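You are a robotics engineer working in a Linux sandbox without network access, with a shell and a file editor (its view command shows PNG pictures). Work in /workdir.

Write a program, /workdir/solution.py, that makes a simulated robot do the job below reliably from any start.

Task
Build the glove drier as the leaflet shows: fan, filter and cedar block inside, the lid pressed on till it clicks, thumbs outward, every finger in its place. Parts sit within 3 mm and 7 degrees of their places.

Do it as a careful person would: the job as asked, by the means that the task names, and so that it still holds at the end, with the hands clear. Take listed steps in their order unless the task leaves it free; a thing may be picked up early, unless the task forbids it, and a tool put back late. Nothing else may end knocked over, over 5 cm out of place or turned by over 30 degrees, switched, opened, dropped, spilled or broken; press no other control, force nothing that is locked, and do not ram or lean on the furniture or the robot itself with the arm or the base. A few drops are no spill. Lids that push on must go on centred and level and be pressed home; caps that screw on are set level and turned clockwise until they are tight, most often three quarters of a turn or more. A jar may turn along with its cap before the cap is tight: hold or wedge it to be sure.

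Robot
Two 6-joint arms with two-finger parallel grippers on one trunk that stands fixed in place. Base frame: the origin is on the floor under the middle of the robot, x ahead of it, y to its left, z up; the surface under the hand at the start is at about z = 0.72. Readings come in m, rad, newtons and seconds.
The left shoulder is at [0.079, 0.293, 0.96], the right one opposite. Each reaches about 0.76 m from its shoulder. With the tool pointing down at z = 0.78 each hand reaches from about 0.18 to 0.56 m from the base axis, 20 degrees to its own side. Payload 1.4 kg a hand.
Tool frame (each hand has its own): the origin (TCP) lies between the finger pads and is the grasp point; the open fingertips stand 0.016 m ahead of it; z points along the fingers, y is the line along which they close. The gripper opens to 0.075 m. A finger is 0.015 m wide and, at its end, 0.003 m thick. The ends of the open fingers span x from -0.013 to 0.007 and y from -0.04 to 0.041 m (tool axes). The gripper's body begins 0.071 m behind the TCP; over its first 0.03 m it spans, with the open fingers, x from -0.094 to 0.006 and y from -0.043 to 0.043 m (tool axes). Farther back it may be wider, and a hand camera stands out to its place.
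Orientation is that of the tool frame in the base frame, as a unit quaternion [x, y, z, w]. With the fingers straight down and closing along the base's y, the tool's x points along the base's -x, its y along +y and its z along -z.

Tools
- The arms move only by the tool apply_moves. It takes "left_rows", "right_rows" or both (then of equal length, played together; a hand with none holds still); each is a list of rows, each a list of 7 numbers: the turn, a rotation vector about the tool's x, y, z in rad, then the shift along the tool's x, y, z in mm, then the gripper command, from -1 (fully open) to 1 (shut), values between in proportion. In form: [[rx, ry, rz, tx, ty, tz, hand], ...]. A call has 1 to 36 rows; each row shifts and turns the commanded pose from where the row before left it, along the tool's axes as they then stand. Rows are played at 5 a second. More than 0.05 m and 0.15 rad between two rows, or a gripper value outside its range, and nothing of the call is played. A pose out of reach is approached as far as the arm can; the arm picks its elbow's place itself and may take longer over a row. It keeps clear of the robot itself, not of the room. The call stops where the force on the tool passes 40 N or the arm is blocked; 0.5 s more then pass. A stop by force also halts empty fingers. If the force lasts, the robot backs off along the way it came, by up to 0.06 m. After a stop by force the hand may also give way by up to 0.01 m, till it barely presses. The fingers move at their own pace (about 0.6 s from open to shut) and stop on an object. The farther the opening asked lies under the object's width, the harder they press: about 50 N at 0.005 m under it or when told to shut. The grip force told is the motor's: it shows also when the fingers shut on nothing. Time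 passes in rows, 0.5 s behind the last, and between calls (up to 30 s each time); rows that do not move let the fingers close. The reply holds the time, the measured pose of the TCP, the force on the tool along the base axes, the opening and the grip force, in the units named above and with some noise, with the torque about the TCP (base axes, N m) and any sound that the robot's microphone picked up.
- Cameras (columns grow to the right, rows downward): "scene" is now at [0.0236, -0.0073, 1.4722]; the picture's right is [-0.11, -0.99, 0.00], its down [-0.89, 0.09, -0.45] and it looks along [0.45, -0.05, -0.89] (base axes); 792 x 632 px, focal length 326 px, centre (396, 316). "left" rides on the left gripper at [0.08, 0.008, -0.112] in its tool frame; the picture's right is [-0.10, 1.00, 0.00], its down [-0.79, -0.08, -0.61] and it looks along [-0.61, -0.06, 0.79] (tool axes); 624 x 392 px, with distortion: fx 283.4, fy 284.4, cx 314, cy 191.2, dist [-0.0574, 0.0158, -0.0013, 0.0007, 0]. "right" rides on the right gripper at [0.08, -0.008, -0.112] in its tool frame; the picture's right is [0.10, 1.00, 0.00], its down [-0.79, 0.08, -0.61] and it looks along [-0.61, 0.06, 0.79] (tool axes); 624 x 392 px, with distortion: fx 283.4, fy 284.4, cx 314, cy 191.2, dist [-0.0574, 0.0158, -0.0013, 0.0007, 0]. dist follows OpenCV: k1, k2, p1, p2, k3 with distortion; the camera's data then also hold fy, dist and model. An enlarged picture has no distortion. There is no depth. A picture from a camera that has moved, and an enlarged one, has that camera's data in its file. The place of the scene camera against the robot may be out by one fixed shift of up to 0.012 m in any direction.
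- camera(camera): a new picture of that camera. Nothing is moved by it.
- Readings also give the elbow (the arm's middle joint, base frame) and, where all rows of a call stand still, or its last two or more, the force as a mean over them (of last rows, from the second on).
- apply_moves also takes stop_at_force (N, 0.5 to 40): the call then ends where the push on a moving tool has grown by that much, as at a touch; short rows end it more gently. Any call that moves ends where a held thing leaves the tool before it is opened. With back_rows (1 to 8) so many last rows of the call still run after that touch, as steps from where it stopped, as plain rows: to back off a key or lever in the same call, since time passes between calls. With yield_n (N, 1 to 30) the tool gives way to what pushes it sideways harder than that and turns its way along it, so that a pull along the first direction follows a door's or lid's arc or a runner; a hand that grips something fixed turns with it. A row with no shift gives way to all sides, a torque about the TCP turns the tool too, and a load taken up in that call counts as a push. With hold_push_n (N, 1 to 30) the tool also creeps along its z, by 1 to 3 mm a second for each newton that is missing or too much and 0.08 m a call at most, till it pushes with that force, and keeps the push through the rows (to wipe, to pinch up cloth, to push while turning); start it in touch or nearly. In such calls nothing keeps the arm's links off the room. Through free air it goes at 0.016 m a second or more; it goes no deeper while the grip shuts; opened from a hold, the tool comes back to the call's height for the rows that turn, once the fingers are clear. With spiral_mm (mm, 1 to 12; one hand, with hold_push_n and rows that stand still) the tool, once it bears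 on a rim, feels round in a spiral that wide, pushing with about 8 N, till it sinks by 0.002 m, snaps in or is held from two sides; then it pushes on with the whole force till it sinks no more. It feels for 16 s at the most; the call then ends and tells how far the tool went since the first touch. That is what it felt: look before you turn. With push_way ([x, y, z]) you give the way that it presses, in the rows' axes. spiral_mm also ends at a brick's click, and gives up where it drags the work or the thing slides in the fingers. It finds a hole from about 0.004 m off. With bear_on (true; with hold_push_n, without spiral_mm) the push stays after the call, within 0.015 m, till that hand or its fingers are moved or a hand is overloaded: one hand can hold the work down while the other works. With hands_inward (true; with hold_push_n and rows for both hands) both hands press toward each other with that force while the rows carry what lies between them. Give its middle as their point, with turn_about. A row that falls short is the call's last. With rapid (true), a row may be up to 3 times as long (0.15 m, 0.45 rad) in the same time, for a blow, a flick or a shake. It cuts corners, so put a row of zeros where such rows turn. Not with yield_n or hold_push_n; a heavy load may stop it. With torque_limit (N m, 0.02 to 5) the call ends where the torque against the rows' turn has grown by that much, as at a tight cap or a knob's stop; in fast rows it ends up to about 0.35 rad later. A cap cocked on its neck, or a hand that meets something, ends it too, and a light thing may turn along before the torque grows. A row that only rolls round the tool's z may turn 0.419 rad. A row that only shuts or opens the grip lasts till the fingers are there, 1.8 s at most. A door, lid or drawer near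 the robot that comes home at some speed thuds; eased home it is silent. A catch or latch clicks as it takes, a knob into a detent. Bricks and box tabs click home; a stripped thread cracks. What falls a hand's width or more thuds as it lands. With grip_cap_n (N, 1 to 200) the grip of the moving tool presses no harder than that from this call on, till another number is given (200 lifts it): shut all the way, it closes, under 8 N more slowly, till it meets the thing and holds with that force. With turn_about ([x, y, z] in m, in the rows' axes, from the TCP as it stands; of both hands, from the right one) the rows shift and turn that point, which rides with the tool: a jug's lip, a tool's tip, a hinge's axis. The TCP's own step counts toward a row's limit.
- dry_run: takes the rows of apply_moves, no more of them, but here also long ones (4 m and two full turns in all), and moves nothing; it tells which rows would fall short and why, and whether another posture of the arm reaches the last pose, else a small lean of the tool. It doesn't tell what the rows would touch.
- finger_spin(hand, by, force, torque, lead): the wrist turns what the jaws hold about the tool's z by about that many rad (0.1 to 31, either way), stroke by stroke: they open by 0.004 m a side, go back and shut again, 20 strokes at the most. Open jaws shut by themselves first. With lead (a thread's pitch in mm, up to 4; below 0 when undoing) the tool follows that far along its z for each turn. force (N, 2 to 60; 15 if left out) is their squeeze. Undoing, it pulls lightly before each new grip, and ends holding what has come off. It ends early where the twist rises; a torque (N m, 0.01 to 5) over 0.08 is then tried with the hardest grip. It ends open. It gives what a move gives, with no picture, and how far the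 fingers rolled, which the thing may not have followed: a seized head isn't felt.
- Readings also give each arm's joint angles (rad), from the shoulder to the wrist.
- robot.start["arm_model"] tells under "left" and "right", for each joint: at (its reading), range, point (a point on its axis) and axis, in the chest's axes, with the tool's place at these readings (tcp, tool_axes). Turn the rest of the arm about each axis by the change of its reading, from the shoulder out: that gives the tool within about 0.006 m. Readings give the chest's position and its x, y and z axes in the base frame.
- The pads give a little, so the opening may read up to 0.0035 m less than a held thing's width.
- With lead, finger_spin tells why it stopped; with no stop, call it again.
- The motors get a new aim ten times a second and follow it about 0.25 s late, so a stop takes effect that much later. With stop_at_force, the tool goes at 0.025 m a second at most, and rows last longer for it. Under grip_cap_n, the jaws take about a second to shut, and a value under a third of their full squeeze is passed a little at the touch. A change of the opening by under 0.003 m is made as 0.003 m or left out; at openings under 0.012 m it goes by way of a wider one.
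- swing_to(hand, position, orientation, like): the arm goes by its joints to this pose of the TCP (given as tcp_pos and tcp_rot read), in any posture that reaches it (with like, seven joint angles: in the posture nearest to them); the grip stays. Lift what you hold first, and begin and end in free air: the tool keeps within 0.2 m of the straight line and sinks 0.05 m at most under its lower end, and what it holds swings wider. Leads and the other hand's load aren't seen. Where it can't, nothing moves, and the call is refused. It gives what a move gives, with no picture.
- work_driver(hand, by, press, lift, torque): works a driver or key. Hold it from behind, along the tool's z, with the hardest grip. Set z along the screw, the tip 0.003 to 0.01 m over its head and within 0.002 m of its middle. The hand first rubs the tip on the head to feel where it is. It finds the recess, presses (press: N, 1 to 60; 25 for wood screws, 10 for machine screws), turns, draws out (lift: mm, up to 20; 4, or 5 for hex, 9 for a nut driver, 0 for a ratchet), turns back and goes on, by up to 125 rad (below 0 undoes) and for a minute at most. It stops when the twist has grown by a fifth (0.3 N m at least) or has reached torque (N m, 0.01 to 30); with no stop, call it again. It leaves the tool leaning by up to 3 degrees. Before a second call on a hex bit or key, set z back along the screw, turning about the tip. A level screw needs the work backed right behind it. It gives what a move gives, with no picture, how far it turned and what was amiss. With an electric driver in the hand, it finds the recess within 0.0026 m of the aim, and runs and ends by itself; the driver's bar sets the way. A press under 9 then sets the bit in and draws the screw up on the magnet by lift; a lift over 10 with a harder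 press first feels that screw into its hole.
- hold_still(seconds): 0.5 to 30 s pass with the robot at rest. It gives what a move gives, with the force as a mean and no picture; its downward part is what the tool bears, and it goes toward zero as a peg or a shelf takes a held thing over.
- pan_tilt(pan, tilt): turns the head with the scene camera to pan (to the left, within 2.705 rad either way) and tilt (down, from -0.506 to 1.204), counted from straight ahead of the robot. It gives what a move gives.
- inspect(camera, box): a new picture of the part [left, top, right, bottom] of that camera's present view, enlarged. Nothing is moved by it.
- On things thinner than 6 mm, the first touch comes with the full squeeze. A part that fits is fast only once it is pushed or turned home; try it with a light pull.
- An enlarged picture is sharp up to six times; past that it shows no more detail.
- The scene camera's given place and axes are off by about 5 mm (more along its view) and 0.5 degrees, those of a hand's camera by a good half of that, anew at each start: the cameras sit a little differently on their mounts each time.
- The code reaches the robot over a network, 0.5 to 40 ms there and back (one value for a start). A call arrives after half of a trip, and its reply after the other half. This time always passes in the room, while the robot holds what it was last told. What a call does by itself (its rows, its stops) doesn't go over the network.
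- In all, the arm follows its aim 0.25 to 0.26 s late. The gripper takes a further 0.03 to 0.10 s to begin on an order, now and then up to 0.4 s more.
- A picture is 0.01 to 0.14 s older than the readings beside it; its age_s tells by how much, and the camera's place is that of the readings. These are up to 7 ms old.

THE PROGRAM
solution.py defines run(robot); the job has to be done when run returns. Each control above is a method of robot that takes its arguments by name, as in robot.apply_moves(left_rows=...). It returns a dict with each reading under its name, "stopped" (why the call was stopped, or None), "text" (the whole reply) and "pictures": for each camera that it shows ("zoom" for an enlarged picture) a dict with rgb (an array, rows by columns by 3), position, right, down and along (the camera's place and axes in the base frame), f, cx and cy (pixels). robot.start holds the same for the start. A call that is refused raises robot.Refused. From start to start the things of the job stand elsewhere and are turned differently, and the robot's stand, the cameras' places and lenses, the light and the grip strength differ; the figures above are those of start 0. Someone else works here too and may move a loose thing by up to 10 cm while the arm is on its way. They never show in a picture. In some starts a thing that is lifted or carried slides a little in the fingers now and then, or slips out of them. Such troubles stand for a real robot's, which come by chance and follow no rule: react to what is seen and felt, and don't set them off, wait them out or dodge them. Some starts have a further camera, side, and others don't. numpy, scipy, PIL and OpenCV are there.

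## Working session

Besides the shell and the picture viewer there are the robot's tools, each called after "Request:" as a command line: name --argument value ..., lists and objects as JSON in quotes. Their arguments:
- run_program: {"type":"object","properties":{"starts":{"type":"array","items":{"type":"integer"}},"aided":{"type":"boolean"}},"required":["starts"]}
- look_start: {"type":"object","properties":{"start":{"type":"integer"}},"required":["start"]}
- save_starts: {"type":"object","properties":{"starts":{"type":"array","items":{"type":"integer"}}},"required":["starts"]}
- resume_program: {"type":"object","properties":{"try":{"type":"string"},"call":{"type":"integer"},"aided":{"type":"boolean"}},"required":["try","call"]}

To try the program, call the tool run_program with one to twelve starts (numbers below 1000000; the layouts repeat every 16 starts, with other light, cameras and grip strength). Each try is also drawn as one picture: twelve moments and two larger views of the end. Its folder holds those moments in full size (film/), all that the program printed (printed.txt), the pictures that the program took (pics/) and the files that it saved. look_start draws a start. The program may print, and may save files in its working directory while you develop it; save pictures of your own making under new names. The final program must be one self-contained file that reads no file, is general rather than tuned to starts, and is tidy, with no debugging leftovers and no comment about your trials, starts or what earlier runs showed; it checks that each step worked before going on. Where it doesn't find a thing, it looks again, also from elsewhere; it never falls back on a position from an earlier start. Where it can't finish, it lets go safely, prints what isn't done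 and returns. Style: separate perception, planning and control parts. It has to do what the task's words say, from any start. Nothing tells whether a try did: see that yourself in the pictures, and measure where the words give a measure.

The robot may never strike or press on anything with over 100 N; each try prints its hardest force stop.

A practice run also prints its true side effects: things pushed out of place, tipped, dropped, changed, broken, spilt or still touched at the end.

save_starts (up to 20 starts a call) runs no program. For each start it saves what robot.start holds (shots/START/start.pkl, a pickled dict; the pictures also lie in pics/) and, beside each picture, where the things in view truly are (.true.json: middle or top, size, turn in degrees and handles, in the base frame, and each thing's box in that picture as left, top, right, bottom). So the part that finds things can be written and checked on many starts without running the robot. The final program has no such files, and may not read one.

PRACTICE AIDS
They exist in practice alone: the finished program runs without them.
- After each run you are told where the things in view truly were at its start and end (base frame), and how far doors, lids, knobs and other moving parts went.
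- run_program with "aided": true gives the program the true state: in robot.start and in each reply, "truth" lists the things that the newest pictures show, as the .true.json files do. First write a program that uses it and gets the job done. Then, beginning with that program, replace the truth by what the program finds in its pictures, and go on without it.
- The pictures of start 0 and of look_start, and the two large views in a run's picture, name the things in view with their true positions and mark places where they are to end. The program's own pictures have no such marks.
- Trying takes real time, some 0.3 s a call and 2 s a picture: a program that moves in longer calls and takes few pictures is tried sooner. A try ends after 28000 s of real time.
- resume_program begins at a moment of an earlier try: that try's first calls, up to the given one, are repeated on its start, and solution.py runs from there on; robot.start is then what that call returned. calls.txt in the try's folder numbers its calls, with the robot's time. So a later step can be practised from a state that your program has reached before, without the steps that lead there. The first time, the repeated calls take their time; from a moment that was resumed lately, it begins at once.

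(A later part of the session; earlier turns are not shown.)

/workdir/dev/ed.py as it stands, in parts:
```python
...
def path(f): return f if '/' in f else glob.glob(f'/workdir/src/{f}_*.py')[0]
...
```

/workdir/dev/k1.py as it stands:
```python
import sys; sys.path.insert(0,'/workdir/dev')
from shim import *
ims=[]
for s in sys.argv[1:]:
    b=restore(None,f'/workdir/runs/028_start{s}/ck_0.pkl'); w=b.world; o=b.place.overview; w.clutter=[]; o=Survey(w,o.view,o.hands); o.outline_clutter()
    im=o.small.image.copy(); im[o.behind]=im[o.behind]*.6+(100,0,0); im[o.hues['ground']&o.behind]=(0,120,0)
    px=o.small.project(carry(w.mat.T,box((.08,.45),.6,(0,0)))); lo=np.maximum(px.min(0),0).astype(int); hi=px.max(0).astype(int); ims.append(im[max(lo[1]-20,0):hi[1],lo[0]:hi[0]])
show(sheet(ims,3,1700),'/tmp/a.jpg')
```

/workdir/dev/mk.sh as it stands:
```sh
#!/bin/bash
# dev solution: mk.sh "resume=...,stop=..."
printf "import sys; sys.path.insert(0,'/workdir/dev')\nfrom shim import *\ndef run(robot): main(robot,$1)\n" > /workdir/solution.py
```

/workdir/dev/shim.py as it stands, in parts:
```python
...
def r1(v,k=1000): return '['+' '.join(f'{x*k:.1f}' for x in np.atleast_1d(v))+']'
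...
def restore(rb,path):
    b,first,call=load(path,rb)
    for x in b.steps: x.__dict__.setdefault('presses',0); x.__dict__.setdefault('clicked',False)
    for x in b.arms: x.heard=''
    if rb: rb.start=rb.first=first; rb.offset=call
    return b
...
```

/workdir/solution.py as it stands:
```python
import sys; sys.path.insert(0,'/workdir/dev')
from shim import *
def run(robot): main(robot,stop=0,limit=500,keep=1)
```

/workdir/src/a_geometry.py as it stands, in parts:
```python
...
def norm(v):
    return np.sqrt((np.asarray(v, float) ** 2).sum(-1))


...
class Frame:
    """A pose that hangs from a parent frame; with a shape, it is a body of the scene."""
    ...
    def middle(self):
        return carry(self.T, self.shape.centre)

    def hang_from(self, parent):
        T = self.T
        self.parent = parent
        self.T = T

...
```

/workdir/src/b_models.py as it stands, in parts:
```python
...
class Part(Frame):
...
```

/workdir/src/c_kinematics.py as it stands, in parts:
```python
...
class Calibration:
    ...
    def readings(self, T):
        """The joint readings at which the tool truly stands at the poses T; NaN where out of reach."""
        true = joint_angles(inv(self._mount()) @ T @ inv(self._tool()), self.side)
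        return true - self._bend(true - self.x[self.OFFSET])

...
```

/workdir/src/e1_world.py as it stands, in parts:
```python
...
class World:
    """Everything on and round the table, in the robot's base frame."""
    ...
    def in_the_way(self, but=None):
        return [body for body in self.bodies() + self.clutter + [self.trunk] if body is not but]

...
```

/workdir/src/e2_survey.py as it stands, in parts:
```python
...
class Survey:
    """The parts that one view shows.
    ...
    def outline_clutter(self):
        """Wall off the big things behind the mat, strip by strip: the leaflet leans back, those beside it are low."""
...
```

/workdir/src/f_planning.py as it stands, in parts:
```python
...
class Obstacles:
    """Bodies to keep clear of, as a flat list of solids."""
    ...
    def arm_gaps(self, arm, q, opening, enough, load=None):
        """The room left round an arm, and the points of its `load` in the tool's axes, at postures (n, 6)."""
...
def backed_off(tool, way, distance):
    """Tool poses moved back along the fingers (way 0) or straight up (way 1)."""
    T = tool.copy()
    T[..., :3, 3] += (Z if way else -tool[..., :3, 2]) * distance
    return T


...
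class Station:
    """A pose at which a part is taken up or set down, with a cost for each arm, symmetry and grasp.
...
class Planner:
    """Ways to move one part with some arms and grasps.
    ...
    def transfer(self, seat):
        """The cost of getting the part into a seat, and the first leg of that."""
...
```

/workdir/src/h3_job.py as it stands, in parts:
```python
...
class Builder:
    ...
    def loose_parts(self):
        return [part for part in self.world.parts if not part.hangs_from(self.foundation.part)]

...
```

```bash
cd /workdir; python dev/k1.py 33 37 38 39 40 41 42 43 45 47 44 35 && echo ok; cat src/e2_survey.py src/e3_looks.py
```

```text
ok
# ======================================================================================
# Perception: finding parts by their colours and silhouettes
# ======================================================================================

def hue_masks(view, world):
    """For each hue of the job, the pixels that show it, after a white balance on the mat and the table."""
    pixels = np.stack(np.meshgrid(*[np.linspace(2, n - 3, 40) for n in view.size]), -1)
    _, expected, which = cast_rays(view.frame.T[:3, 3], view.rays(pixels).reshape(-1, 3), world.bodies())
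    ratios = (expected / (view.colours(pixels).reshape(-1, 3) + 1))[(which == 0) | (which == 1)]
    gain = np.median(ratios, 0) if len(ratios) > 20 else np.ones(3)
    on_mat = cv2.dilate(view.paint(np.zeros(view.size[::-1], np.uint8), world.mat.shape, world.mat.T), np.ones((7, 7))) > 0
    hue, sat, value = cv2.split(cv2.cvtColor((view.image * gain).astype(np.float32), cv2.COLOR_RGB2HSV))

    def band(low, high, least_sat, least_value=22):
        return ((hue - low) % 360 < high - low) & (sat > least_sat) & (value > least_value)

    rules = {"rust": band(-10, 26, .47, 30) | band(26, 38, .7, 170), "yellow": band(39, 64, .6, 45) | band(34, 39, .8, 35),
             "teal": band(162, 193, .35) | band(140, 162, .52, 40) | band(110, 162, .25) & ~on_mat,
             "blue": band(193, 232, .35, 30), "purple": band(240, 320, .3),
             "ground": band(85, 155, .17, 38) & (sat < .45) | band(26, 58, .3, 70) | band(26, 58, .25, 130),
             "white": (value > 85) & (sat < .3), "black": (value <= 85) & (sat < .3) | (value < 32)}
    masks, taken = {}, np.zeros(hue.shape, bool)
    for name, rule in rules.items():
        masks[name], taken = rule & ~taken, rule | taken
    return masks


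def opened(mask, size):
    kernel = cv2.getStructuringElement(cv2.MORPH_ELLIPSE, (size, size))
    return cv2.morphologyEx(mask.astype(np.uint8), cv2.MORPH_OPEN, kernel)


def attitudes(kind):
    """The ways in which a part of this kind can lie on level ground."""
    for up in kind.ups:
        order = len(kind.symmetries) if up[2] == 1 else 1
        for yaw in np.arange(0, 2 * np.pi / order - 1e-6, (5 if kind.large else 15) * DEG):
            yield rot(Z * yaw) @ aligning(up, Z)


class Survey:
    """The parts that one view shows.

    `hands` are the robot's own bodies, which may hide them. A `witness` is another survey of the
    same state of things, whose picture helps to tell how a part lies.
    """

    PIXEL = 1.6 * MM

    def __init__(self, world, view, hands, witness=None):
        self.world, self.view, self.eye = world, view, view.frame.T[:3, 3]
        self.hands, self.witness = [body.copy() for body in hands], witness
        self.small = view.shrunk(max(round(view.f * self.PIXEL / (self.eye[2] - .72) / 1.15), 1))
        self.hues = hue_masks(self.small, world)
        self.beyond = cv2.dilate(1 - self._cover([world.table], 1).astype(np.uint8), np.ones((7, 7))) > 0
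        self.behind = self.beyond | self._cover(world.clutter, 3)
        self.hidden = self._cover([world.plate], 5) | self._cover(hands, 11)

    def _cover(self, bodies, grow):
        mask = np.zeros(self.small.image.shape[:2], np.uint8)
        for body in bodies:
            self.small.paint(mask, body.shape, body.T)
        return cv2.dilate(mask, np.ones((grow, grow))) > 0

    def outline_clutter(self):
        """Wall off the big things behind the mat, strip by strip: the leaflet leans back, those beside it are low."""
        world, other = self.world, ~self.hues["ground"] & ~self._cover([self.world.plate] + self.world.parts, 5)
        other = 1 - opened(~other, 5)
        big = cv2.dilate(opened(other & ~self.beyond & ~self.hidden, 45), np.ones((31, 31))) & opened(other, 17)
        big = (cv2.dilate(big, np.ones((5, 5))) & other > 0) & ~self.hidden
        points = self.small.at_height(np.argwhere(big)[:, ::-1], world.mat.T[2, 3] - MAT_THICKNESS)
        x, y, _ = carry(inv(world.mat.T), points).T / MM
        solids = []
        for left in range(-600, 600, 30):
            front = np.min(x[(y > left - 3) & (y < left + 33) & (np.abs(y) < 580) & (x > 115)], initial=330) - 3
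            top = (front + 130, 270) if abs(left + 15) < 320 else (front - 8, 62)
            solids.append(Solid(np.r_[box((front, 600), (left, left + 30), (-9, -9)),
                                      box((top[0], 600), (left, left + 30), (top[1], top[1]))], WHITE, traced=False))
        world.clutter = [Frame(None, world.mat, Shape(solids), "things at the back")]
        self.behind = self.beyond | self._cover(world.clutter, 3)

    def sees(self, points):
        """Which of the points are in the picture, with nothing known before them."""
        distance, _, _ = cast_rays(self.eye, unit(points - self.eye), self.world.bodies() + self.hands)
        return self.view.shows(self.view.project(points), 12) & (distance > norm(points - self.eye))

    def _evidence(self, hue, ignoring=None):
        """A map: 1 where the hue is unaccounted for, -1 where the ground shows, about 0 where nothing can be told."""
        others, plain = [part for part in self.world.parts if part is not ignoring], hue in ("white", "black")
        alike = self._cover([part for part in others if plain or part.kind.hue == hue], 5)
        evidence = np.where(self._cover(others, 3), 0, np.where(self.behind, -1, -.15))
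        evidence[self.hues["ground"]] = -1
        evidence[self.hues[hue]] = np.where(self.behind, 0 if plain else .5, 1)[self.hues[hue]]
        evidence[self.hidden | alike & (evidence > 0)] = 0
        return evidence.astype(np.float32)

    def _slide(self, kind, R, centre, evidence, reach):
        """The best place for a silhouette within `reach` pixels of `centre`, as a guess: (score, attitude, middle)."""
        T = pose(R, centre - R @ kind.shape.centre)
        pixels = self.small.project(carry(T, kind.shape.corners))
        low, high = np.floor(pixels.min(0)).astype(int), np.ceil(pixels.max(0)).astype(int) + 1
        if (high - low).max() > 600:
            return -np.inf, R, centre
        stamp = np.zeros((high - low)[::-1], np.float32)
        View(stamp, self.small.f, self.small.centre - low, self.view.frame).paint(stamp, kind.shape, T)
        window = cv2.warpAffine(evidence, np.c_[np.eye(2), reach - low], tuple(high - low + 2 * reach), flags=cv2.INTER_NEAREST)
        _, best, _, at = cv2.minMaxLoc(cv2.matchTemplate(window, stamp, cv2.TM_CCORR))
        return best, R, self.small.at_height(self.small.project(centre) + at - reach, centre[2])

    def _tilted(self, kind, guess, evidence):
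        """A guess with its attitude improved by small turns."""
        for step in np.array([10, 10, 10, 5]) * DEG:
            turned = [self._slide(kind, rot(axis * step) @ guess[1], guess[2], evidence, 5) for axis in (X, -X, Y, -Y, Z, -Z)]
            guess = max([guess] + turned, key=lambda g: g[0])
        return guess

    def sights(self, part):
        """The part in this picture and in those of the witnesses, each with a camera frame of its own."""
        near = [body for body in self.world.bodies() if norm(body.middle - part.middle) < body.shape.reach + .15]
        view = self.view.cropped(corners_of(part), 36)
        view.frame = view.frame.copy()
        return [(view, [part], near + self.hands)] + (self.witness.sights(part) if self.witness else [])

    def rate(self, part, evidence=None, sights=None):
        """How well the part explains the pictures and how much of it is seen, both from 0 to 1."""
        evidence = self._evidence(part.kind.hue, part) if evidence is None else evidence
        inside = self.small.paint(np.zeros(evidence.shape, np.uint8), part.shape, part.T)
        left, top, width, height = cv2.boundingRect(inside)
        window = np.s_[max(top - 6, 0):top + height + 6, max(left - 6, 0):left + width + 6]
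        inside, evidence = inside[window], evidence[window]
        ring = cv2.dilate(inside, np.ones((9, 9))) > cv2.dilate(inside, np.ones((5, 5)))
        core = evidence[cv2.erode(inside, np.ones((3, 3))) > 0]
        hits, misses = (core > 0).sum(), (core == -1).sum() + (evidence[ring] == 1).sum()
        shares, counts = np.array([Outline(*sight, 150).agreement(1.4)[0] for sight in sights or self.sights(part)]).T
        framed = self.view.shows(self.view.project(corners_of(part))).mean()
        rating = shares @ counts / max(counts.sum(), 1) * hits / max(hits + 2 * misses, 1)
        return rating, (core != 0).sum() / max(len(core), 1) * framed

    def _try(self, kind, guess, evidence, floor=None, leaning=False):
        """Fit a guess to the edges, level on a floor or else freely; gives (merit, part).

        For a part that may be `leaning` on something, what this picture can't tell is sought in the witnesses'.
        """
        _, R, there = guess
        part, free = Part(kind, pose(R, there - R @ kind.shape.centre)), floor is None
        height = 3 * MM if self.witness and free else .1 * MM
        self.world.put_down(part, self.eye, floor)
        sights = self.sights(part)
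        cameras = [Prior(view.frame, 1.2 * MM, 0) for view, _, _ in sights[1:]]
        if leaning:
            search(sights, Prior(part, .01, .3, aligning(Z, part.middle - self.eye)),
                   grid(0, 0, (.02, .002), (.42, .07), (.42, .07), 0), 2.5)
        for spreads in ((6, 4, 2.5) if self.witness else (4, 2.5), (2, 1.3)):
            if not leaning:
                self.world.put_down(part, self.eye, floor)
            before = part.local
            fit(sights, [Prior(part, (5 * MM, 5 * MM, height), np.array([free, free, 1]) * 8 * DEG)] + cameras, spreads, 120)
            part.keep_spin(before)
        rating, seen = self.rate(part, evidence, sights)
        upright = part.T[2, 2] > .7
        plain = rating > .6 and upright and not free and len(self.world.floors(kind, part.middle)) == 1
        part.doubtful = seen < .5 or not (plain or self.witness and rating > .68)
        merit = rating * min(.65 + seen, 1) * self.world.in_work_area(part.middle)
        return merit * (1 - .08 * free - .06 * (not upright) - .25 * (not self.world.can_stay(part))), part

    def _tipped(self, part):
        """A guess at how a part lies if it has tipped over the mat's edge."""
        part = Part(part.kind, part.T)
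        for _ in range(2):
            self.world.let_tip(part)
            self.world.put_down(part, self.eye)
        return 0, part.T[:3, :3], part.middle

    def _explain(self, kind, blob, evidence):
        """The best pose for a part of this kind on a blob of pixels, as (merit, part)."""
        low, high = blob.min(0), blob.max(0)
        way = self.small.rays((low + high) / 2)
        centre = self.small.at_height((low + high) / 2, self.world.mat.T[2, 3] + .02)
        size = self.small.f * kind.shape.reach / norm(centre - self.eye)
        if len(blob) < size ** 2 * (.3 if kind.large else .04) or way[2] > -.3 or not self.world.in_work_area(centre):
            return 0, None
        reach = int(max((high - low).max() / 2 - size / 2, size * .7))
        guesses = sorted((self._slide(kind, R, centre, evidence, reach) for R in attitudes(kind)), key=lambda g: -g[0])
        guesses = [g for g in guesses if g[0] > max(.7 * guesses[0][0], 0)]
        guesses = guesses[:4] + [g for g in guesses[4:] if g[1][2, 2] > .9][:1]
        tried = [(0, None)] + [self._try(kind, guess, evidence, floor) for guess in guesses
                               for floor in self.world.floors(kind, guess[2])]
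        astride = [part for _, part in sorted(tried[1:], key=lambda t: -t[0]) if np.ptp(self.world.ground(corners_of(part)))]
        if max(merit for merit, _ in tried) < .88 and not kind.large:
            tried += [self._try(kind, self._tipped(part), evidence) for part in astride[:4]]
        if max(merit for merit, _ in tried) < .75 and not kind.large:
            tilted = sorted((self._tilted(kind, guess, evidence) for guess in guesses), key=lambda g: -g[0])[:2]
            tried += [self._try(kind, guess, evidence) for guess in tilted + guesses[:2]]
        if max(merit for merit, _ in tried) < .65 and self.witness:
            tried += [self._try(kind, (0, part.T[:3, :3], part.middle), evidence, leaning=True)
                      for _, part in sorted(tried[1:], key=lambda t: -t[0])[:4]]
        merit, part = max(tried, key=lambda t: t[0])
        if part and not self.witness and merit < .88:
            part.doubtful |= any(m > merit - .12 and abs(rival.T[2, 2] - part.T[2, 2]) > .3 for m, rival in tried if rival)
        return merit, part

    def find(self, wanted, least=.33):
        """Add parts of the wanted kinds to the world, one for each time that a kind is listed, best matches first."""
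        wanted, known = list(wanted), {}
        for hue in ("rust", "yellow", "teal", "purple", "blue", "white", "black"):
            while any(kind.hue == hue for kind in wanted):
                evidence = self._evidence(hue)
                joined = cv2.dilate(opened(evidence == 1, 3 if hue in ("white", "black") else 2), np.ones((5, 5)))
                count, labels = cv2.connectedComponents(joined)
                tried = [(0, None)]
                for blob in (cv2.findNonZero(((labels == k) & (evidence == 1)).astype(np.uint8)) for k in range(1, count)):
                    for kind in dict.fromkeys(kind for kind in wanted if kind.hue == hue):
                        key = kind, blob.tobytes()
                        if key not in known:
                            known[key] = self._explain(kind, blob[:, 0], evidence)
                        tried.append(known[key])
                merit, part = max(tried, key=lambda t: t[0])
                if merit < least:
                    break
                part.merit = merit
                self.world.parts.append(part)
                wanted.remove(part.kind)
                known = {key: result for key, result in known.items()
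                         if result[1] is None or norm(result[1].middle - part.middle) > 2 * part.shape.reach}

    def promise(self, points, kinds):
        """For points on the table, how likely it is that a part of these kinds is there without having been found."""
        unexplained = np.max([opened(self._evidence(kind.hue) == 1, 3) for kind in kinds], 0).astype(np.float32)
        nearby = cv2.remap(cv2.blur(unexplained, (17, 17)), self.small.project(points)[None].astype(np.float32), None, 0)[0]
        covered = Obstacles(self.world.parts).gaps(points[:, None], 0., .01) < 0
        return np.where(covered, 0, 1 + 20 * ~self.sees(points) + 300 * nearby)

    def confirms(self, part, earlier):
        """Whether a part is where it is thought to be, for all that this and an earlier view by the same camera show."""
        inside = self._cover([part], 3) & ~self.hidden & ~earlier.hidden
        change = np.abs(self.small.image[inside].astype(int) - earlier.small.image[inside]).max(1, initial=0)
        if (change > 30).sum() <= .02 * len(change) and not part.doubtful:
            return True
        rating, seen = self.rate(part)
        return rating > .35 or seen < .3

    def find_in(self, seat):
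        """Add the part that sits in a seat to the world, if there is one."""
        part = Part(seat.kind, seat.T)
        fit(self.sights(part), [Prior(part, 1.5 * MM, 3 * DEG)], (6, 4, 2, 1.3), 120)
        part.keep_spin(seat.T)
        rating, seen = self.rate(part)
        if rating > .45 and seen > .3:
            self.world.parts.append(part)

    def relocate(self, base, holders):
        """Find the drier again, with all that is built into it, if it has been shifted."""
        built = [part for part in self.world.parts if part.hangs_from(base)]
        for reach in (0, .02, .12):
            before, coarse = base.T, [(self.small, built, self.world.bodies() + self.hands)]
            prior = Prior(base, (.05, .05, 0), (0, 0, .3))
            if reach:
                search(coarse, prior, grid((reach, .004), (reach, .004), 0, 0, 0, (.1 + 3 * reach, .03)))
                fit(coarse, [prior], (4, 3))
            fine = self.view, built, coarse[0][2]
            fit([fine], [prior], (3, 2, 1.3), 120)
            shares, counts = np.array(Outline(*fine, 120).agreement()).T
            if shares @ counts > .55 * counts.sum():
                return fit([fine], [seated_prior(seat) for seat in holders], (4, 2.5, 1.3), 120)
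            base.T = before
        raise Trouble("the drier can't be made out")
# ======================================================================================
# Perception: looking through a hand's camera
# ======================================================================================

def locate_eye(arm, views):
    """Find where the camera sits on the gripper, from views of the fingers with their openings."""
    sights = []
    for view, width in views:
        fingers = [Frame(shift(0, side * width / 2, 0), arm.tool, shape) for side, shape in zip((1, -1), FINGERS)]
        sights.append((view, fingers, fingers + [arm.body]))
    prior = Prior(arm.eye, 3 * MM, .004, arm.tool.T[:3, :3])
    search(sights, prior, grid((7 * MM, .7 * MM), (7 * MM, .7 * MM), (6 * MM, 1.5 * MM), 0, 0, 0), 1.5)
    fit(sights, [prior], (5, 3, 2, 1.5))


def in_hand_prior(arm, loose=1.):
    """The held part can slide along the pads and turn between them more easily than it can do anything else."""
    place, angle = np.array([1.5 * loose, min(.7 * loose, 1), 1.5 * loose]), np.array([min(loose, 2), 2.5 * loose, min(loose, 2)])
    return Prior(arm.held, place * MM, angle * DEG, arm.tool.T[:3, :3], inv(arm.held.local)[:3, 3])


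def seated_prior(seat):
    """The base may slide, and what is built on it may rock a little in its seat."""
    if seat.holder is None:
        return Prior(seat.part, (MM, MM, .1 * MM), (.02 * DEG, .02 * DEG, .4 * DEG))
    prior = Prior(seat.part, .4 * MM, (.1 if seat.kind.large else 1) * DEG, pivot=np.zeros(3))
    prior.mean = seat.local @ prior.handle
    return prior


def drier_priors(seat):
    """For the part in a seat and those under it."""
    return [seated_prior(seat)] + (drier_priors(seat.holder) if seat.holder else [])


def refind_load(arm, sights):
    """Search for the held part in the fingers, where it may have slid, unless it is about where it was."""
    part, tried = arm.held, []
    sights, before = [(view, [part], scene) for view, _, scene in sights], part.local
    for reach, swing in ((0, 0), (9 * MM, 12 * DEG), (24 * MM, 48 * DEG)):
        part.local = before
        prior = in_hand_prior(arm, max(reach / (2 * MM), 1))
        if reach:
            search(sights[:1], prior, grid((reach, 1.5 * MM), 0, (reach, 1.5 * MM), 0, (swing, 3 * DEG), 0), 1.5)
        fit(sights, [prior], (4, 2.5, 1.5), 120)
        part.keep_spin(before)
        shares, counts = np.array([Outline(*sight, 120).agreement(1.6)[0] for sight in sights]).T
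        tried.append((shares @ counts / max(counts.sum(), 1) - 4 * reach, reach, part.local))
        if tried[-1][0] > .68:
            break
    _, reach, best = max(tried, key=lambda t: t[0])
    part.local = best if reach else before


def look(world, arm, focus=None, priors=(), head=None):
    """Fit the tool's pose, and the frames of the priors, to new pictures, and teach the arm's calibration.

    The points of `focus` are also seen enlarged, by the hand's camera and by the `head`. Gives, for
    each body, the share of its edges that were found and their number.
    """
    free, wide = [prior.frame for prior in priors], arm.picture()
    scene = world.bodies() + arm.hand()
    traced = [world.mat] + [part for part in world.parts if not part.doubtful or part in free]
    sights, priors = [(wide, traced, scene)], list(priors)
    if focus is not None:
        sights.append((arm.picture(focus), traced, scene))
    if head:
        sights.append((head.picture(focus), traced, scene + arm.limbs))
        priors.append(Prior(sights[-1][0].frame, .8 * MM, .02 * DEG))
    if arm.held in free:
        refind_load(arm, sights)
        priors[free.index(arm.held)].mean = arm.held.local @ priors[free.index(arm.held)].handle
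    spins = {part: part.local for part in free if part in world.parts}
    tool = Prior.from_covariance(arm.tool, arm.model.covariance())
    doubt = tool.sigma[3:].max() + tool.sigma[:3].max() / .25
    if doubt > .02:
        reach, eye = min(2.5 * doubt, .16), Prior(arm.tool, .01, doubt, arm.eye.T[:3, :3], arm.eye.local[:3, 3])
        search([(wide, [body for body in traced if body is not arm.held], scene)], eye,
               grid(0, 0, 0, (reach, .012), (reach, .012), (reach * .7, .03)), 3.)
        fit(sights[:1], [tool], (6, 6, 5), 100)
    fit(sights[:1], [tool, *priors], (5, 3), 100)
    covariance = fit(sights, [tool, *priors], (5, 3, 2, 1.3), 160)
    for part, before in spins.items():
        part.keep_spin(before)
    found = np.array([Outline(*sight, 160).agreement(1.3 * np.sqrt(sight[0].f / wide.f)) for sight in sights[:2]])
    counts = found[..., 1].sum(0)
    shares = found.prod(-1).sum(0) / np.maximum(counts, 1)
    if shares @ counts > .5 * counts.sum():
        arm.model.learn(arm.tool.T, covariance[:6, :6])
    arm.tool.T = arm.model.pose(arm.q)
    return dict(zip(traced, zip(shares, counts)))
```

View /tmp/a.jpg

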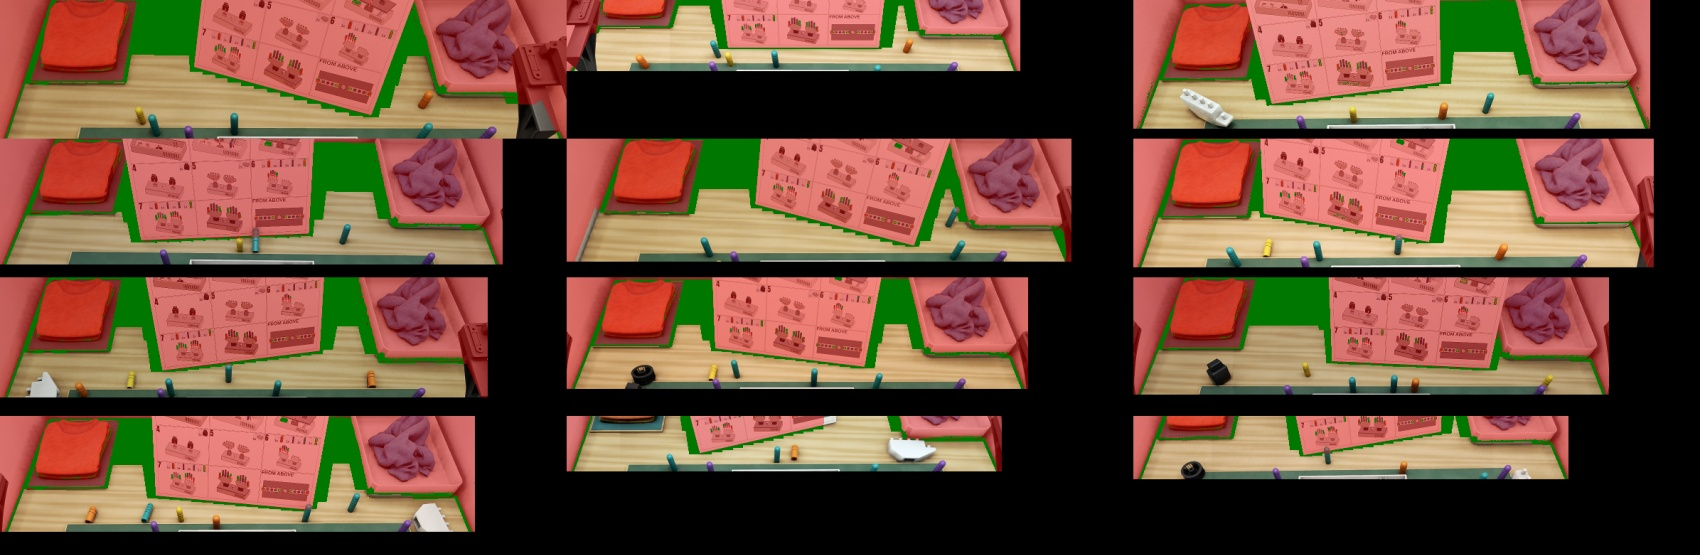

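```bash
cd /workdir; cat > dev/p2.py <<'E'
# offline: plan the whole job on snapshots.  p2.py [starts...]
import sys; sys.path.insert(0,'/workdir/dev')
from shim import *
SNAP={0:'022_start0',2:'027_start2',4:'027_start4',3:'027_start3'}
SNAP.update({s%16:f'028_start{s}' for s in (33,35,37,38,39,40,41,42,43,44,45,47)})
for d in sorted(glob.glob('/workdir/snaps/*.pkl')): SNAP[int(os.path.basename(d)[:-4])]=d
def allows(arm,q): return Obstacles([Frame(shape=TRUNK)]).arm_gaps(arm,q,.04,.1).min()>.002
Arm.allows=allows
def snap(l):
    p=SNAP[l]; b=restore(None,p if p[0]=='/' else f'/workdir/runs/{p}/ck_0.pkl'); w=b.world; o=b.place.overview
    new=World(); w.walls=[Frame(None,w.mat,x.shape,'wall') for x in new.walls]
    if not hasattr(o,'beyond'):
        w.clutter=[]; o=b.place.overview=Survey(w,o.view,o.hands); o.outline_clutter()
    for a in b.arms: a.failures=[]
    return b
def job(l,verbose=False):
    b=snap(l); w=b.world; out=[]; t0=time.time(); tot=0
    for seat in b.steps:
        desc=[]
        for go in range(5):
            parts=[p for p in b.loose_parts() if p.kind is seat.kind]
            if not parts: desc.append('MISSING'); break
            plans=[]
            for part in sorted(parts,key=lambda p:-p.middle[1]):
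                cost,leg=Planner(w,part,b.arms,seat.kind.grasps).transfer(seat); plans.append((cost,part,leg))
                if cost<REGRASP_TOLL+3: break
            cost,part,leg=min(plans,key=lambda p:p[0])
            if go==0: where=f'{r1(part.middle)} up{r1(part.T[2,:3],1)}'
            desc.append(f'{cost:.1f}')
            if not leg or leg[1] is None: break
            part.T=leg[1]; tot+=1
        if not parts: part=Part(seat.kind,seat.T); w.parts.append(part)
        part.T=seat.T; part.hang_from(seat.holder.part); seat.part=part
        if verbose or len(desc)>1 or not parts or cost>7: out.append(f'   {seat.name} {where} {" ".join(desc)}')
    print(f'L{l} stops {tot} cpu {time.time()-t0:.0f}'); print('\n'.join(out),flush=True)
if __name__=='__main__':
    for l in map(int,sys.argv[1:]): job(l)
E
(python dev/p2.py 0 1 2 3 4 5 6 7 > /tmp/a.txt 2>&1 & python dev/p2.py 8 9 10 11 12 13 15 > /tmp/b.txt 2>&1; wait); cat /tmp/a.txt /tmp/b.txt; ls runs/*/ck_0.pkl | wc -l
```

```text
Traceback (most recent call last):
  File "/workdir/dev/p2.py", line 37, in <module>
    for l in map(int,sys.argv[1:]): job(l)
                                    ~~~^^^
  File "/workdir/dev/p2.py", line 17, in job
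    b=snap(l); w=b.world; out=[]; t0=time.time(); tot=0
  File "/workdir/dev/p2.py", line 10, in snap
    p=SNAP[l]; b=restore(None,p if p[0]=='/' else f'/workdir/runs/{p}/ck_0.pkl'); w=b.world; o=b.place.overview
                 ~~~~~~~^^^^^^^^^^^^^^^^^^^^^^^^^^^^^^^^^^^^^^^^^^^^^^^^^^^^^^^^
  File "/workdir/dev/shim.py", line 103, in restore
    b,first,call=load(path,rb)
                 ~~~~^^^^^^^^^
  File "/workdir/dev/shim.py", line 101, in load
    return U(open(path,'rb')).load()
             ~~~~^^^^^^^^^^^
FileNotFoundError: [Errno 2] No such file or directory: '/workdir/runs/022_start0/ck_0.pkl'
L8 stops 0 cpu 30

L9 stops 1 cpu 34
   filter [229.3 -277.0 744.0] up[-0.0 -0.0 1.0] inf
   fan [219.6 229.5 741.0] up[0.0 0.0 1.0] 7.2 1.6
   right little finger [555.3 248.8 727.4] up[1.0 -0.0 0.0] inf
L10 stops 1 cpu 43
   filter [198.8 -355.8 744.0] up[0.0 0.0 1.0] inf
   right wrist tube [193.0 279.6 758.0] up[0.0 0.0 1.0] 10.7 2.7
   right palm [504.5 446.9 734.0] up[1.0 0.0 0.0] inf
   right thumb [550.3 -372.4 728.9] up[1.0 -0.0 0.0] inf
   right little finger [554.1 237.5 726.7] up[1.0 -0.1 0.0] inf
L11 stops 0 cpu 30
   right little finger [614.9 219.8 727.2] up[1.0 0.1 0.0] inf
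L12 stops 0 cpu 87
   right palm [619.8 -424.3 734.0] up[1.0 0.0 0.0] inf
   right thumb [616.4 -91.5 727.9] up[1.0 -0.0 0.0] inf
L13 stops 0 cpu 33

L15 stops 0 cpu 38
   right palm [559.0 -513.1 734.0] up[1.0 0.0 0.0] inf
   right thumb [604.6 364.8 728.9] up[1.0 -0.0 0.0] inf
   right index finger [609.5 216.1 731.7] up[1.0 -0.1 -0.2] inf
21
```

```bash
cd /workdir; dev/mk.sh "stop=0,limit=500"; cat > dev/p3.py <<'E'
# why can't a part be taken?  p3.py layout x y (mm)
import sys; sys.path.insert(0,'/workdir/dev')
from p2 import *
from collections import Counter
def why(b,x,y):
    w=b.world; part=min(w.parts,key=lambda p:norm(p.middle[:2]-(x/1e3,y/1e3)))
    pl=Planner(w,part,b.arms,part.kind.grasps); st=Station(pl,part.T,25*MM)
    print(part.name,r1(part.middle),'X',r1(part.T[:3,0],1),'Z',r1(part.T[:3,2],1),'finite',np.isfinite(st.costs).sum((1,2)),'of',st.costs[0].size)
    obs={f'{o.name}{i}':Obstacles([o]) for i,o in enumerate(w.in_the_way(but=part))}; rows=[]
    for a,s,g in np.argwhere(np.isfinite(st.costs)):
        arm=b.arms[a]; q=arm.model.readings(np.array([backed_off(st.tools[s,g],1,h) for h in (0,.025)]))
        gaps={n:o.arm_gaps(arm,q,pl.grasps[g].width+.005,.02).min() for n,o in obs.items()}; n=min(gaps,key=gaps.get)
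        rows.append((gaps[n],n,st.costs[a,s,g],a,g,st.tools[s,g],q[0]))
    print(Counter(r[1] if r[0]<0 else 'free' for r in rows))
    for r in sorted(rows,key=lambda r:-r[0])[:4]: print(f'  {r[0]*1e3:.1f}',r[1],f'{r[2]:.1f}',r[3],r[4],'z',r1(r[5][:3,2],1),'x',r1(r[5][:3,0],1),r1(r[6],1))
if __name__=='__main__':
    a=sys.argv[1:]
    for k in range(0,len(a),3): why(snap(int(a[k])),float(a[k+1]),float(a[k+2]))
E
python dev/p2.py 1 2 3 4 5 6 7 > /tmp/a.txt 2>&1 & python dev/p3.py 9 229 -277 10 199 -356 10 504 447 12 620 -424 15 559 -513; wait; cat /tmp/a.txt
```

```text
filter [229.3 -277.0 744.0] X [0.9 0.4 -0.0] Z [-0.0 0.0 1.0] finite [21 72] of 196
Counter({"the robot's trunk24": 66, 'palm14': 16, 'lid6': 11})
  -8.4 palm14 0.2 1 22 z [-0.4 -0.2 -0.9] x [-0.8 -0.4 0.4] [0.2 0.6 2.2 0.7 1.6 -0.2]
  -8.4 palm14 0.2 1 11 z [-0.4 -0.2 -0.9] x [-0.8 -0.4 0.4] [0.2 0.6 2.2 0.7 1.6 -0.2]
  -14.5 palm14 0.4 1 24 z [-0.5 -0.2 -0.9] x [-0.8 -0.3 0.5] [0.2 0.7 2.1 0.8 1.6 -0.2]
  -14.5 palm14 0.4 1 9 z [-0.5 -0.2 -0.9] x [-0.8 -0.3 0.5] [0.2 0.7 2.1 0.8 1.6 -0.2]
filter [198.8 -355.8 744.0] X [0.2 1.0 0.0] Z [0.0 -0.0 1.0] finite [ 44 119] of 196
Counter({"the robot's trunk24": 118, 'lid6': 22, 'table1': 18, 'mat0': 5})
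  -2.7 the robot's trunk24 1.6 1 36 z [-0.1 -0.6 -0.8] x [-0.1 -0.8 0.6] [0.6 0.6 2.6 0.4 2.0 -0.7]
  -4.4 the robot's trunk24 1.5 1 34 z [-0.1 -0.5 -0.9] x [-0.1 -0.9 0.5] [0.5 0.5 2.6 0.3 1.9 -0.8]
  -5.3 the robot's trunk24 1.0 1 34 z [0.1 0.5 -0.9] x [0.1 0.9 0.5] [-1.1 0.6 2.4 0.5 1.3 0.6]
  -5.9 the robot's trunk24 1.3 1 5 z [-0.1 -0.7 -0.7] x [-0.1 -0.7 0.7] [0.5 0.7 2.6 0.4 2.1 -0.7]
palm [504.5 446.9 734.0] X [-0.0 -0.0 1.0] Z [-0.2 1.0 0.0] finite [2 0] of 72
Counter({'wall3': 2})
  -59.7 wall3 2.8 0 70 z [0.1 -0.5 -0.9] x [-0.1 0.9 -0.5] [0.5 1.1 1.0 1.1 2.1 1.9]
  -100.7 wall3 5.5 0 71 z [0.1 -0.5 -0.9] x [0.1 -0.9 0.5] [0.7 1.5 0.5 1.4 2.0 -1.0]
palm [619.8 -424.3 734.0] X [-0.0 0.0 1.0] Z [1.0 -0.1 0.0] finite [0 0] of 72
Counter()
palm [559.0 -513.1 734.0] X [0.0 0.0 1.0] Z [0.1 -1.0 0.0] finite [0 1] of 72
Counter({'wall4': 1})
  -81.2 wall4 5.5 1 0 z [0.9 0.5 -0.0] x [-0.5 0.9 -0.0] [-0.7 1.7 1.1 -1.2 0.3 1.6]
L1 stops 1 cpu 59
   cedar block [181.4 -363.1 738.6] up[0.4 -0.1 0.9] inf
   right wrist tube [230.5 226.9 758.0] up[-0.0 -0.0 1.0] 6.4 0.1
L2 stops 1 cpu 54
   fan [212.0 258.6 741.0] up[0.0 0.0 1.0] 10.3 1.8
   right palm [263.9 -543.7 734.6] up[-1.0 -0.0 0.0] inf
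L3 stops 2 cpu 105
   cedar block [283.3 -336.6 741.0] up[0.0 -0.0 1.0] 7.4
   filter [275.8 -469.3 729.5] up[-0.1 1.0 -0.1] inf
   left palm [459.8 -440.1 767.9] up[-0.0 -0.0 1.0] 4.4 1.2
   right palm [395.9 507.6 733.9] up[1.0 -0.0 0.0] inf
   left index finger [481.3 -161.2 761.0] up[0.0 0.0 1.0] 6.0 1.0
L4 stops 0 cpu 39
   cedar block [196.7 -238.8 741.0] up[-0.0 0.0 1.0] inf
   fan [200.9 210.6 741.0] up[0.0 0.0 1.0] inf
   right palm [395.7 -554.5 734.0] up[1.0 0.0 -0.0] inf
L5 stops 0 cpu 36
   cedar block [181.7 -262.0 738.0] up[0.4 -0.1 0.9] inf
   filter [258.1 -137.5 744.0] up[0.0 0.0 1.0] inf
L6 stops 0 cpu 35

L7 stops 0 cpu 81
   right thumb [208.6 294.7 729.0] up[1.0 -0.0 0.0] inf
   right little finger [582.9 30.8 745.0] up[0.0 0.0 1.0] 7.5
   right ring finger [385.9 475.3 728.0] up[1.0 -0.0 0.0] inf
   right index finger [606.0 -7.7 737.9] up[1.0 -0.1 0.2] inf
```

Request:
run_program --starts '[48,46,51,60]'

```text
start 48: the program ran to its end; ended at 81 s after 46 calls; force stops 0; side effects: none; picture: runs/029_start48/film.png
truly, at the start (base frame, m): glove drier base middle [0.47, 0.0, 0.752], turned -90.0 degrees; fan wheel middle [0.417, 0.377, 0.741], turned 118.0 degrees; air filter middle [0.407, -0.45, 0.743], turned -176.0 degrees; cedar block middle [0.262, -0.438, 0.741], turned -174.0 degrees; wrist tube middle [0.248, 0.256, 0.758], turned 47.0 degrees; drier palm middle [0.303, 0.202, 0.768], turned 180.0 degrees; little finger tube middle [0.615, 0.081, 0.745], turned -97.0 degrees; medium finger tube middle [0.33, 0.286, 0.761], turned 118.0 degrees; long finger tube middle [0.525, 0.195, 0.766], turned -90.0 degrees; medium finger tube middle [0.589, -0.013, 0.752], turned 60.0 degrees; thumb tube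 middle [0.302, 0.339, 0.753], turned 152.0 degrees; wrist tube middle [0.254, -0.376, 0.758], turned 45.0 degrees; drier palm middle [0.392, -0.289, 0.768], turned 67.0 degrees; little finger tube middle [0.422, -0.165, 0.754], turned 26.0 degrees; medium finger tube middle [0.575, 0.128, 0.761], turned -97.0 degrees; long finger tube middle [0.525, -0.395, 0.766], turned -90.0 degrees
truly, at the end (base frame, m): glove drier base middle [0.47, 0.0, 0.752], turned -90.0 degrees; fan wheel middle [0.417, 0.377, 0.741], turned 118.0 degrees; air filter middle [0.407, -0.45, 0.743], turned -176.0 degrees; cedar block middle [0.262, -0.438, 0.741], turned -174.0 degrees; wrist tube middle [0.248, 0.256, 0.758], turned 47.0 degrees; drier palm middle [0.303, 0.202, 0.768], turned 180.0 degrees; little finger tube middle [0.615, 0.081, 0.745], turned -97.0 degrees; medium finger tube middle [0.33, 0.286, 0.761], turned 118.0 degrees; long finger tube middle [0.525, 0.195, 0.766], turned -90.0 degrees; medium finger tube middle [0.589, -0.013, 0.752], turned 60.0 degrees; thumb tube middle [0.302, 0.339, 0.753], turned 152.0 degrees; wrist tube middle [0.254, -0.376, 0.758], turned 45.0 degrees; drier palm middle [0.392, -0.289, 0.768], turned 67.0 degrees; little finger tube middle [0.422, -0.165, 0.754], turned 26.0 degrees; medium finger tube middle [0.575, 0.128, 0.761], turned -97.0 degrees; long finger tube middle [0.525, -0.395, 0.766], turned -90.0 degrees

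start 46: the program ran to its end; ended at 76 s after 45 calls; force stops 0; side effects: none; picture: runs/029_start46/film.png
truly, at the start (base frame, m): glove drier base middle [0.42, -0.05, 0.752], turned -90.0 degrees; fan wheel middle [0.299, 0.192, 0.741], turned -77.0 degrees; air filter middle [0.394, -0.483, 0.744], turned 179.0 degrees; cedar block middle [0.29, -0.374, 0.741], turned 169.0 degrees; wrist tube middle [0.524, 0.305, 0.758], turned 96.0 degrees; drier palm middle [0.219, 0.367, 0.768], turned -128.0 degrees; little finger tube middle [0.522, 0.128, 0.754], turned 53.0 degrees; medium finger tube middle [0.37, 0.378, 0.761], turned 85.0 degrees; long finger tube middle [0.475, 0.145, 0.766], turned -90.0 degrees; medium finger tube middle [0.516, 0.009, 0.761], turned -131.0 degrees; thumb tube middle [0.341, 0.32, 0.753], turned 169.0 degrees; wrist tube middle [0.207, -0.232, 0.758], turned -50.0 degrees; drier palm middle [0.378, -0.263, 0.768], turned -1.0 degrees; little finger tube middle [0.396, -0.373, 0.754], turned -173.0 degrees; medium finger tube middle [0.504, -0.114, 0.761], turned -25.0 degrees; long finger tube middle [0.475, -0.445, 0.766], turned -90.0 degrees
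truly, at the end (base frame, m): glove drier base middle [0.42, -0.05, 0.752], turned -90.0 degrees; fan wheel middle [0.299, 0.192, 0.741], turned -77.0 degrees; air filter middle [0.394, -0.483, 0.744], turned 179.0 degrees; cedar block middle [0.29, -0.374, 0.741], turned 169.0 degrees; wrist tube middle [0.524, 0.305, 0.758], turned 96.0 degrees; drier palm middle [0.219, 0.367, 0.768], turned -128.0 degrees; little finger tube middle [0.522, 0.128, 0.754], turned 53.0 degrees; medium finger tube middle [0.37, 0.378, 0.761], turned 85.0 degrees; long finger tube middle [0.475, 0.145, 0.766], turned -90.0 degrees; medium finger tube middle [0.516, 0.009, 0.761], turned -131.0 degrees; thumb tube middle [0.341, 0.32, 0.753], turned 169.0 degrees; wrist tube middle [0.207, -0.232, 0.758], turned -50.0 degrees; drier palm middle [0.378, -0.263, 0.768], turned -1.0 degrees; little finger tube middle [0.396, -0.373, 0.754], turned -173.0 degrees; medium finger tube middle [0.504, -0.114, 0.761], turned -25.0 degrees; long finger tube middle [0.475, -0.445, 0.766], turned -90.0 degrees

start 51: the program ran to its end; ended at 92 s after 52 calls; force stops 0; side effects: none; picture: runs/029_start51/film.png
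truly, at the start (base frame, m): glove drier base middle [0.47, 0.0, 0.752], turned -90.0 degrees; fan wheel middle [0.567, 0.437, 0.741], turned 135.0 degrees; air filter middle [0.279, -0.465, 0.73], turned 90.0 degrees; cedar block middle [0.288, -0.333, 0.741], turned -96.0 degrees; wrist tube middle [0.365, 0.201, 0.758], turned 174.0 degrees; drier palm middle [0.411, 0.509, 0.734], turned -12.0 degrees; little finger tube middle [0.491, 0.318, 0.754], turned 95.0 degrees; medium finger tube middle [0.413, 0.206, 0.761], turned -78.0 degrees; long finger tube middle [0.525, 0.195, 0.766], turned -90.0 degrees; medium finger tube middle [0.61, 0.069, 0.752], turned 95.0 degrees; thumb tube middle [0.246, 0.289, 0.753], turned -86.0 degrees; wrist tube middle [0.45, -0.278, 0.758], turned -50.0 degrees; drier palm middle [0.463, -0.438, 0.768], turned -173.0 degrees; little finger tube middle [0.416, -0.175, 0.754], turned -1.0 degrees; medium finger tube middle [0.487, -0.16, 0.761], turned -178.0 degrees; long finger tube middle [0.525, -0.395, 0.766], turned -90.0 degrees
truly, at the end (base frame, m): glove drier base middle [0.47, 0.0, 0.752], turned -90.0 degrees; fan wheel middle [0.567, 0.437, 0.741], turned 135.0 degrees; air filter middle [0.279, -0.465, 0.73], turned 90.0 degrees; cedar block middle [0.288, -0.333, 0.741], turned -96.0 degrees; wrist tube middle [0.365, 0.201, 0.758], turned 174.0 degrees; drier palm middle [0.411, 0.509, 0.734], turned -12.0 degrees; little finger tube middle [0.491, 0.318, 0.754], turned 95.0 degrees; medium finger tube middle [0.413, 0.206, 0.761], turned -78.0 degrees; long finger tube middle [0.525, 0.195, 0.766], turned -90.0 degrees; medium finger tube middle [0.61, 0.069, 0.752], turned 95.0 degrees; thumb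 tube middle [0.246, 0.289, 0.753], turned -86.0 degrees; wrist tube middle [0.45, -0.278, 0.758], turned -50.0 degrees; drier palm middle [0.463, -0.438, 0.768], turned -173.0 degrees; little finger tube middle [0.416, -0.175, 0.754], turned -1.0 degrees; medium finger tube middle [0.487, -0.16, 0.761], turned -178.0 degrees; long finger tube middle [0.525, -0.395, 0.766], turned -90.0 degrees

start 60: the program ran to its end; ended at 261 s after 134 calls; force stops 0; side effects: none; picture: runs/029_start60/film.png
truly, at the start (base frame, m): glove drier base middle [0.47, -0.05, 0.752], turned -90.0 degrees; fan wheel middle [0.266, 0.231, 0.741], turned -159.0 degrees; air filter middle [0.355, -0.431, 0.744], turned -45.0 degrees; cedar block middle [0.27, -0.338, 0.741], turned -100.0 degrees; wrist tube middle [0.374, 0.411, 0.754], turned 106.0 degrees; drier palm middle [0.44, 0.194, 0.768], turned -105.0 degrees; little finger tube middle [0.505, 0.113, 0.754], turned 59.0 degrees; medium finger tube middle [0.456, 0.352, 0.761], turned 26.0 degrees; long finger tube middle [0.525, 0.145, 0.766], turned -90.0 degrees; medium finger tube middle [0.558, 0.254, 0.761], turned 36.0 degrees; thumb tube middle [0.256, 0.321, 0.753], turned -172.0 degrees; wrist tube middle [0.348, -0.346, 0.758], turned 120.0 degrees; drier palm middle [0.62, -0.413, 0.734], turned -92.0 degrees; little finger tube middle [0.39, -0.257, 0.754], turned 132.0 degrees; medium finger tube middle [0.59, -0.03, 0.752], turned -90.0 degrees; long finger tube middle [0.525, -0.445, 0.766], turned -90.0 degrees
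truly, at the end (base frame, m): glove drier base middle [0.47, -0.05, 0.752], turned -90.0 degrees; fan wheel middle [0.266, 0.231, 0.741], turned -159.0 degrees; air filter middle [0.355, -0.431, 0.744], turned -45.0 degrees; cedar block middle [0.27, -0.338, 0.741], turned -100.0 degrees; wrist tube middle [0.374, 0.411, 0.754], turned 106.0 degrees; drier palm middle [0.44, 0.194, 0.768], turned -105.0 degrees; little finger tube middle [0.505, 0.113, 0.754], turned 59.0 degrees; medium finger tube middle [0.456, 0.352, 0.761], turned 26.0 degrees; long finger tube middle [0.525, 0.145, 0.766], turned -90.0 degrees; medium finger tube middle [0.558, 0.254, 0.761], turned 36.0 degrees; thumb tube middle [0.256, 0.321, 0.753], turned -172.0 degrees; wrist tube middle [0.348, -0.346, 0.758], turned 120.0 degrees; drier palm middle [0.62, -0.413, 0.734], turned -92.0 degrees; little finger tube middle [0.39, -0.257, 0.754], turned 132.0 degrees; medium finger tube middle [0.59, -0.03, 0.752], turned -90.0 degrees; long finger tube middle [0.525, -0.445, 0.766], turned -90.0 degrees
```

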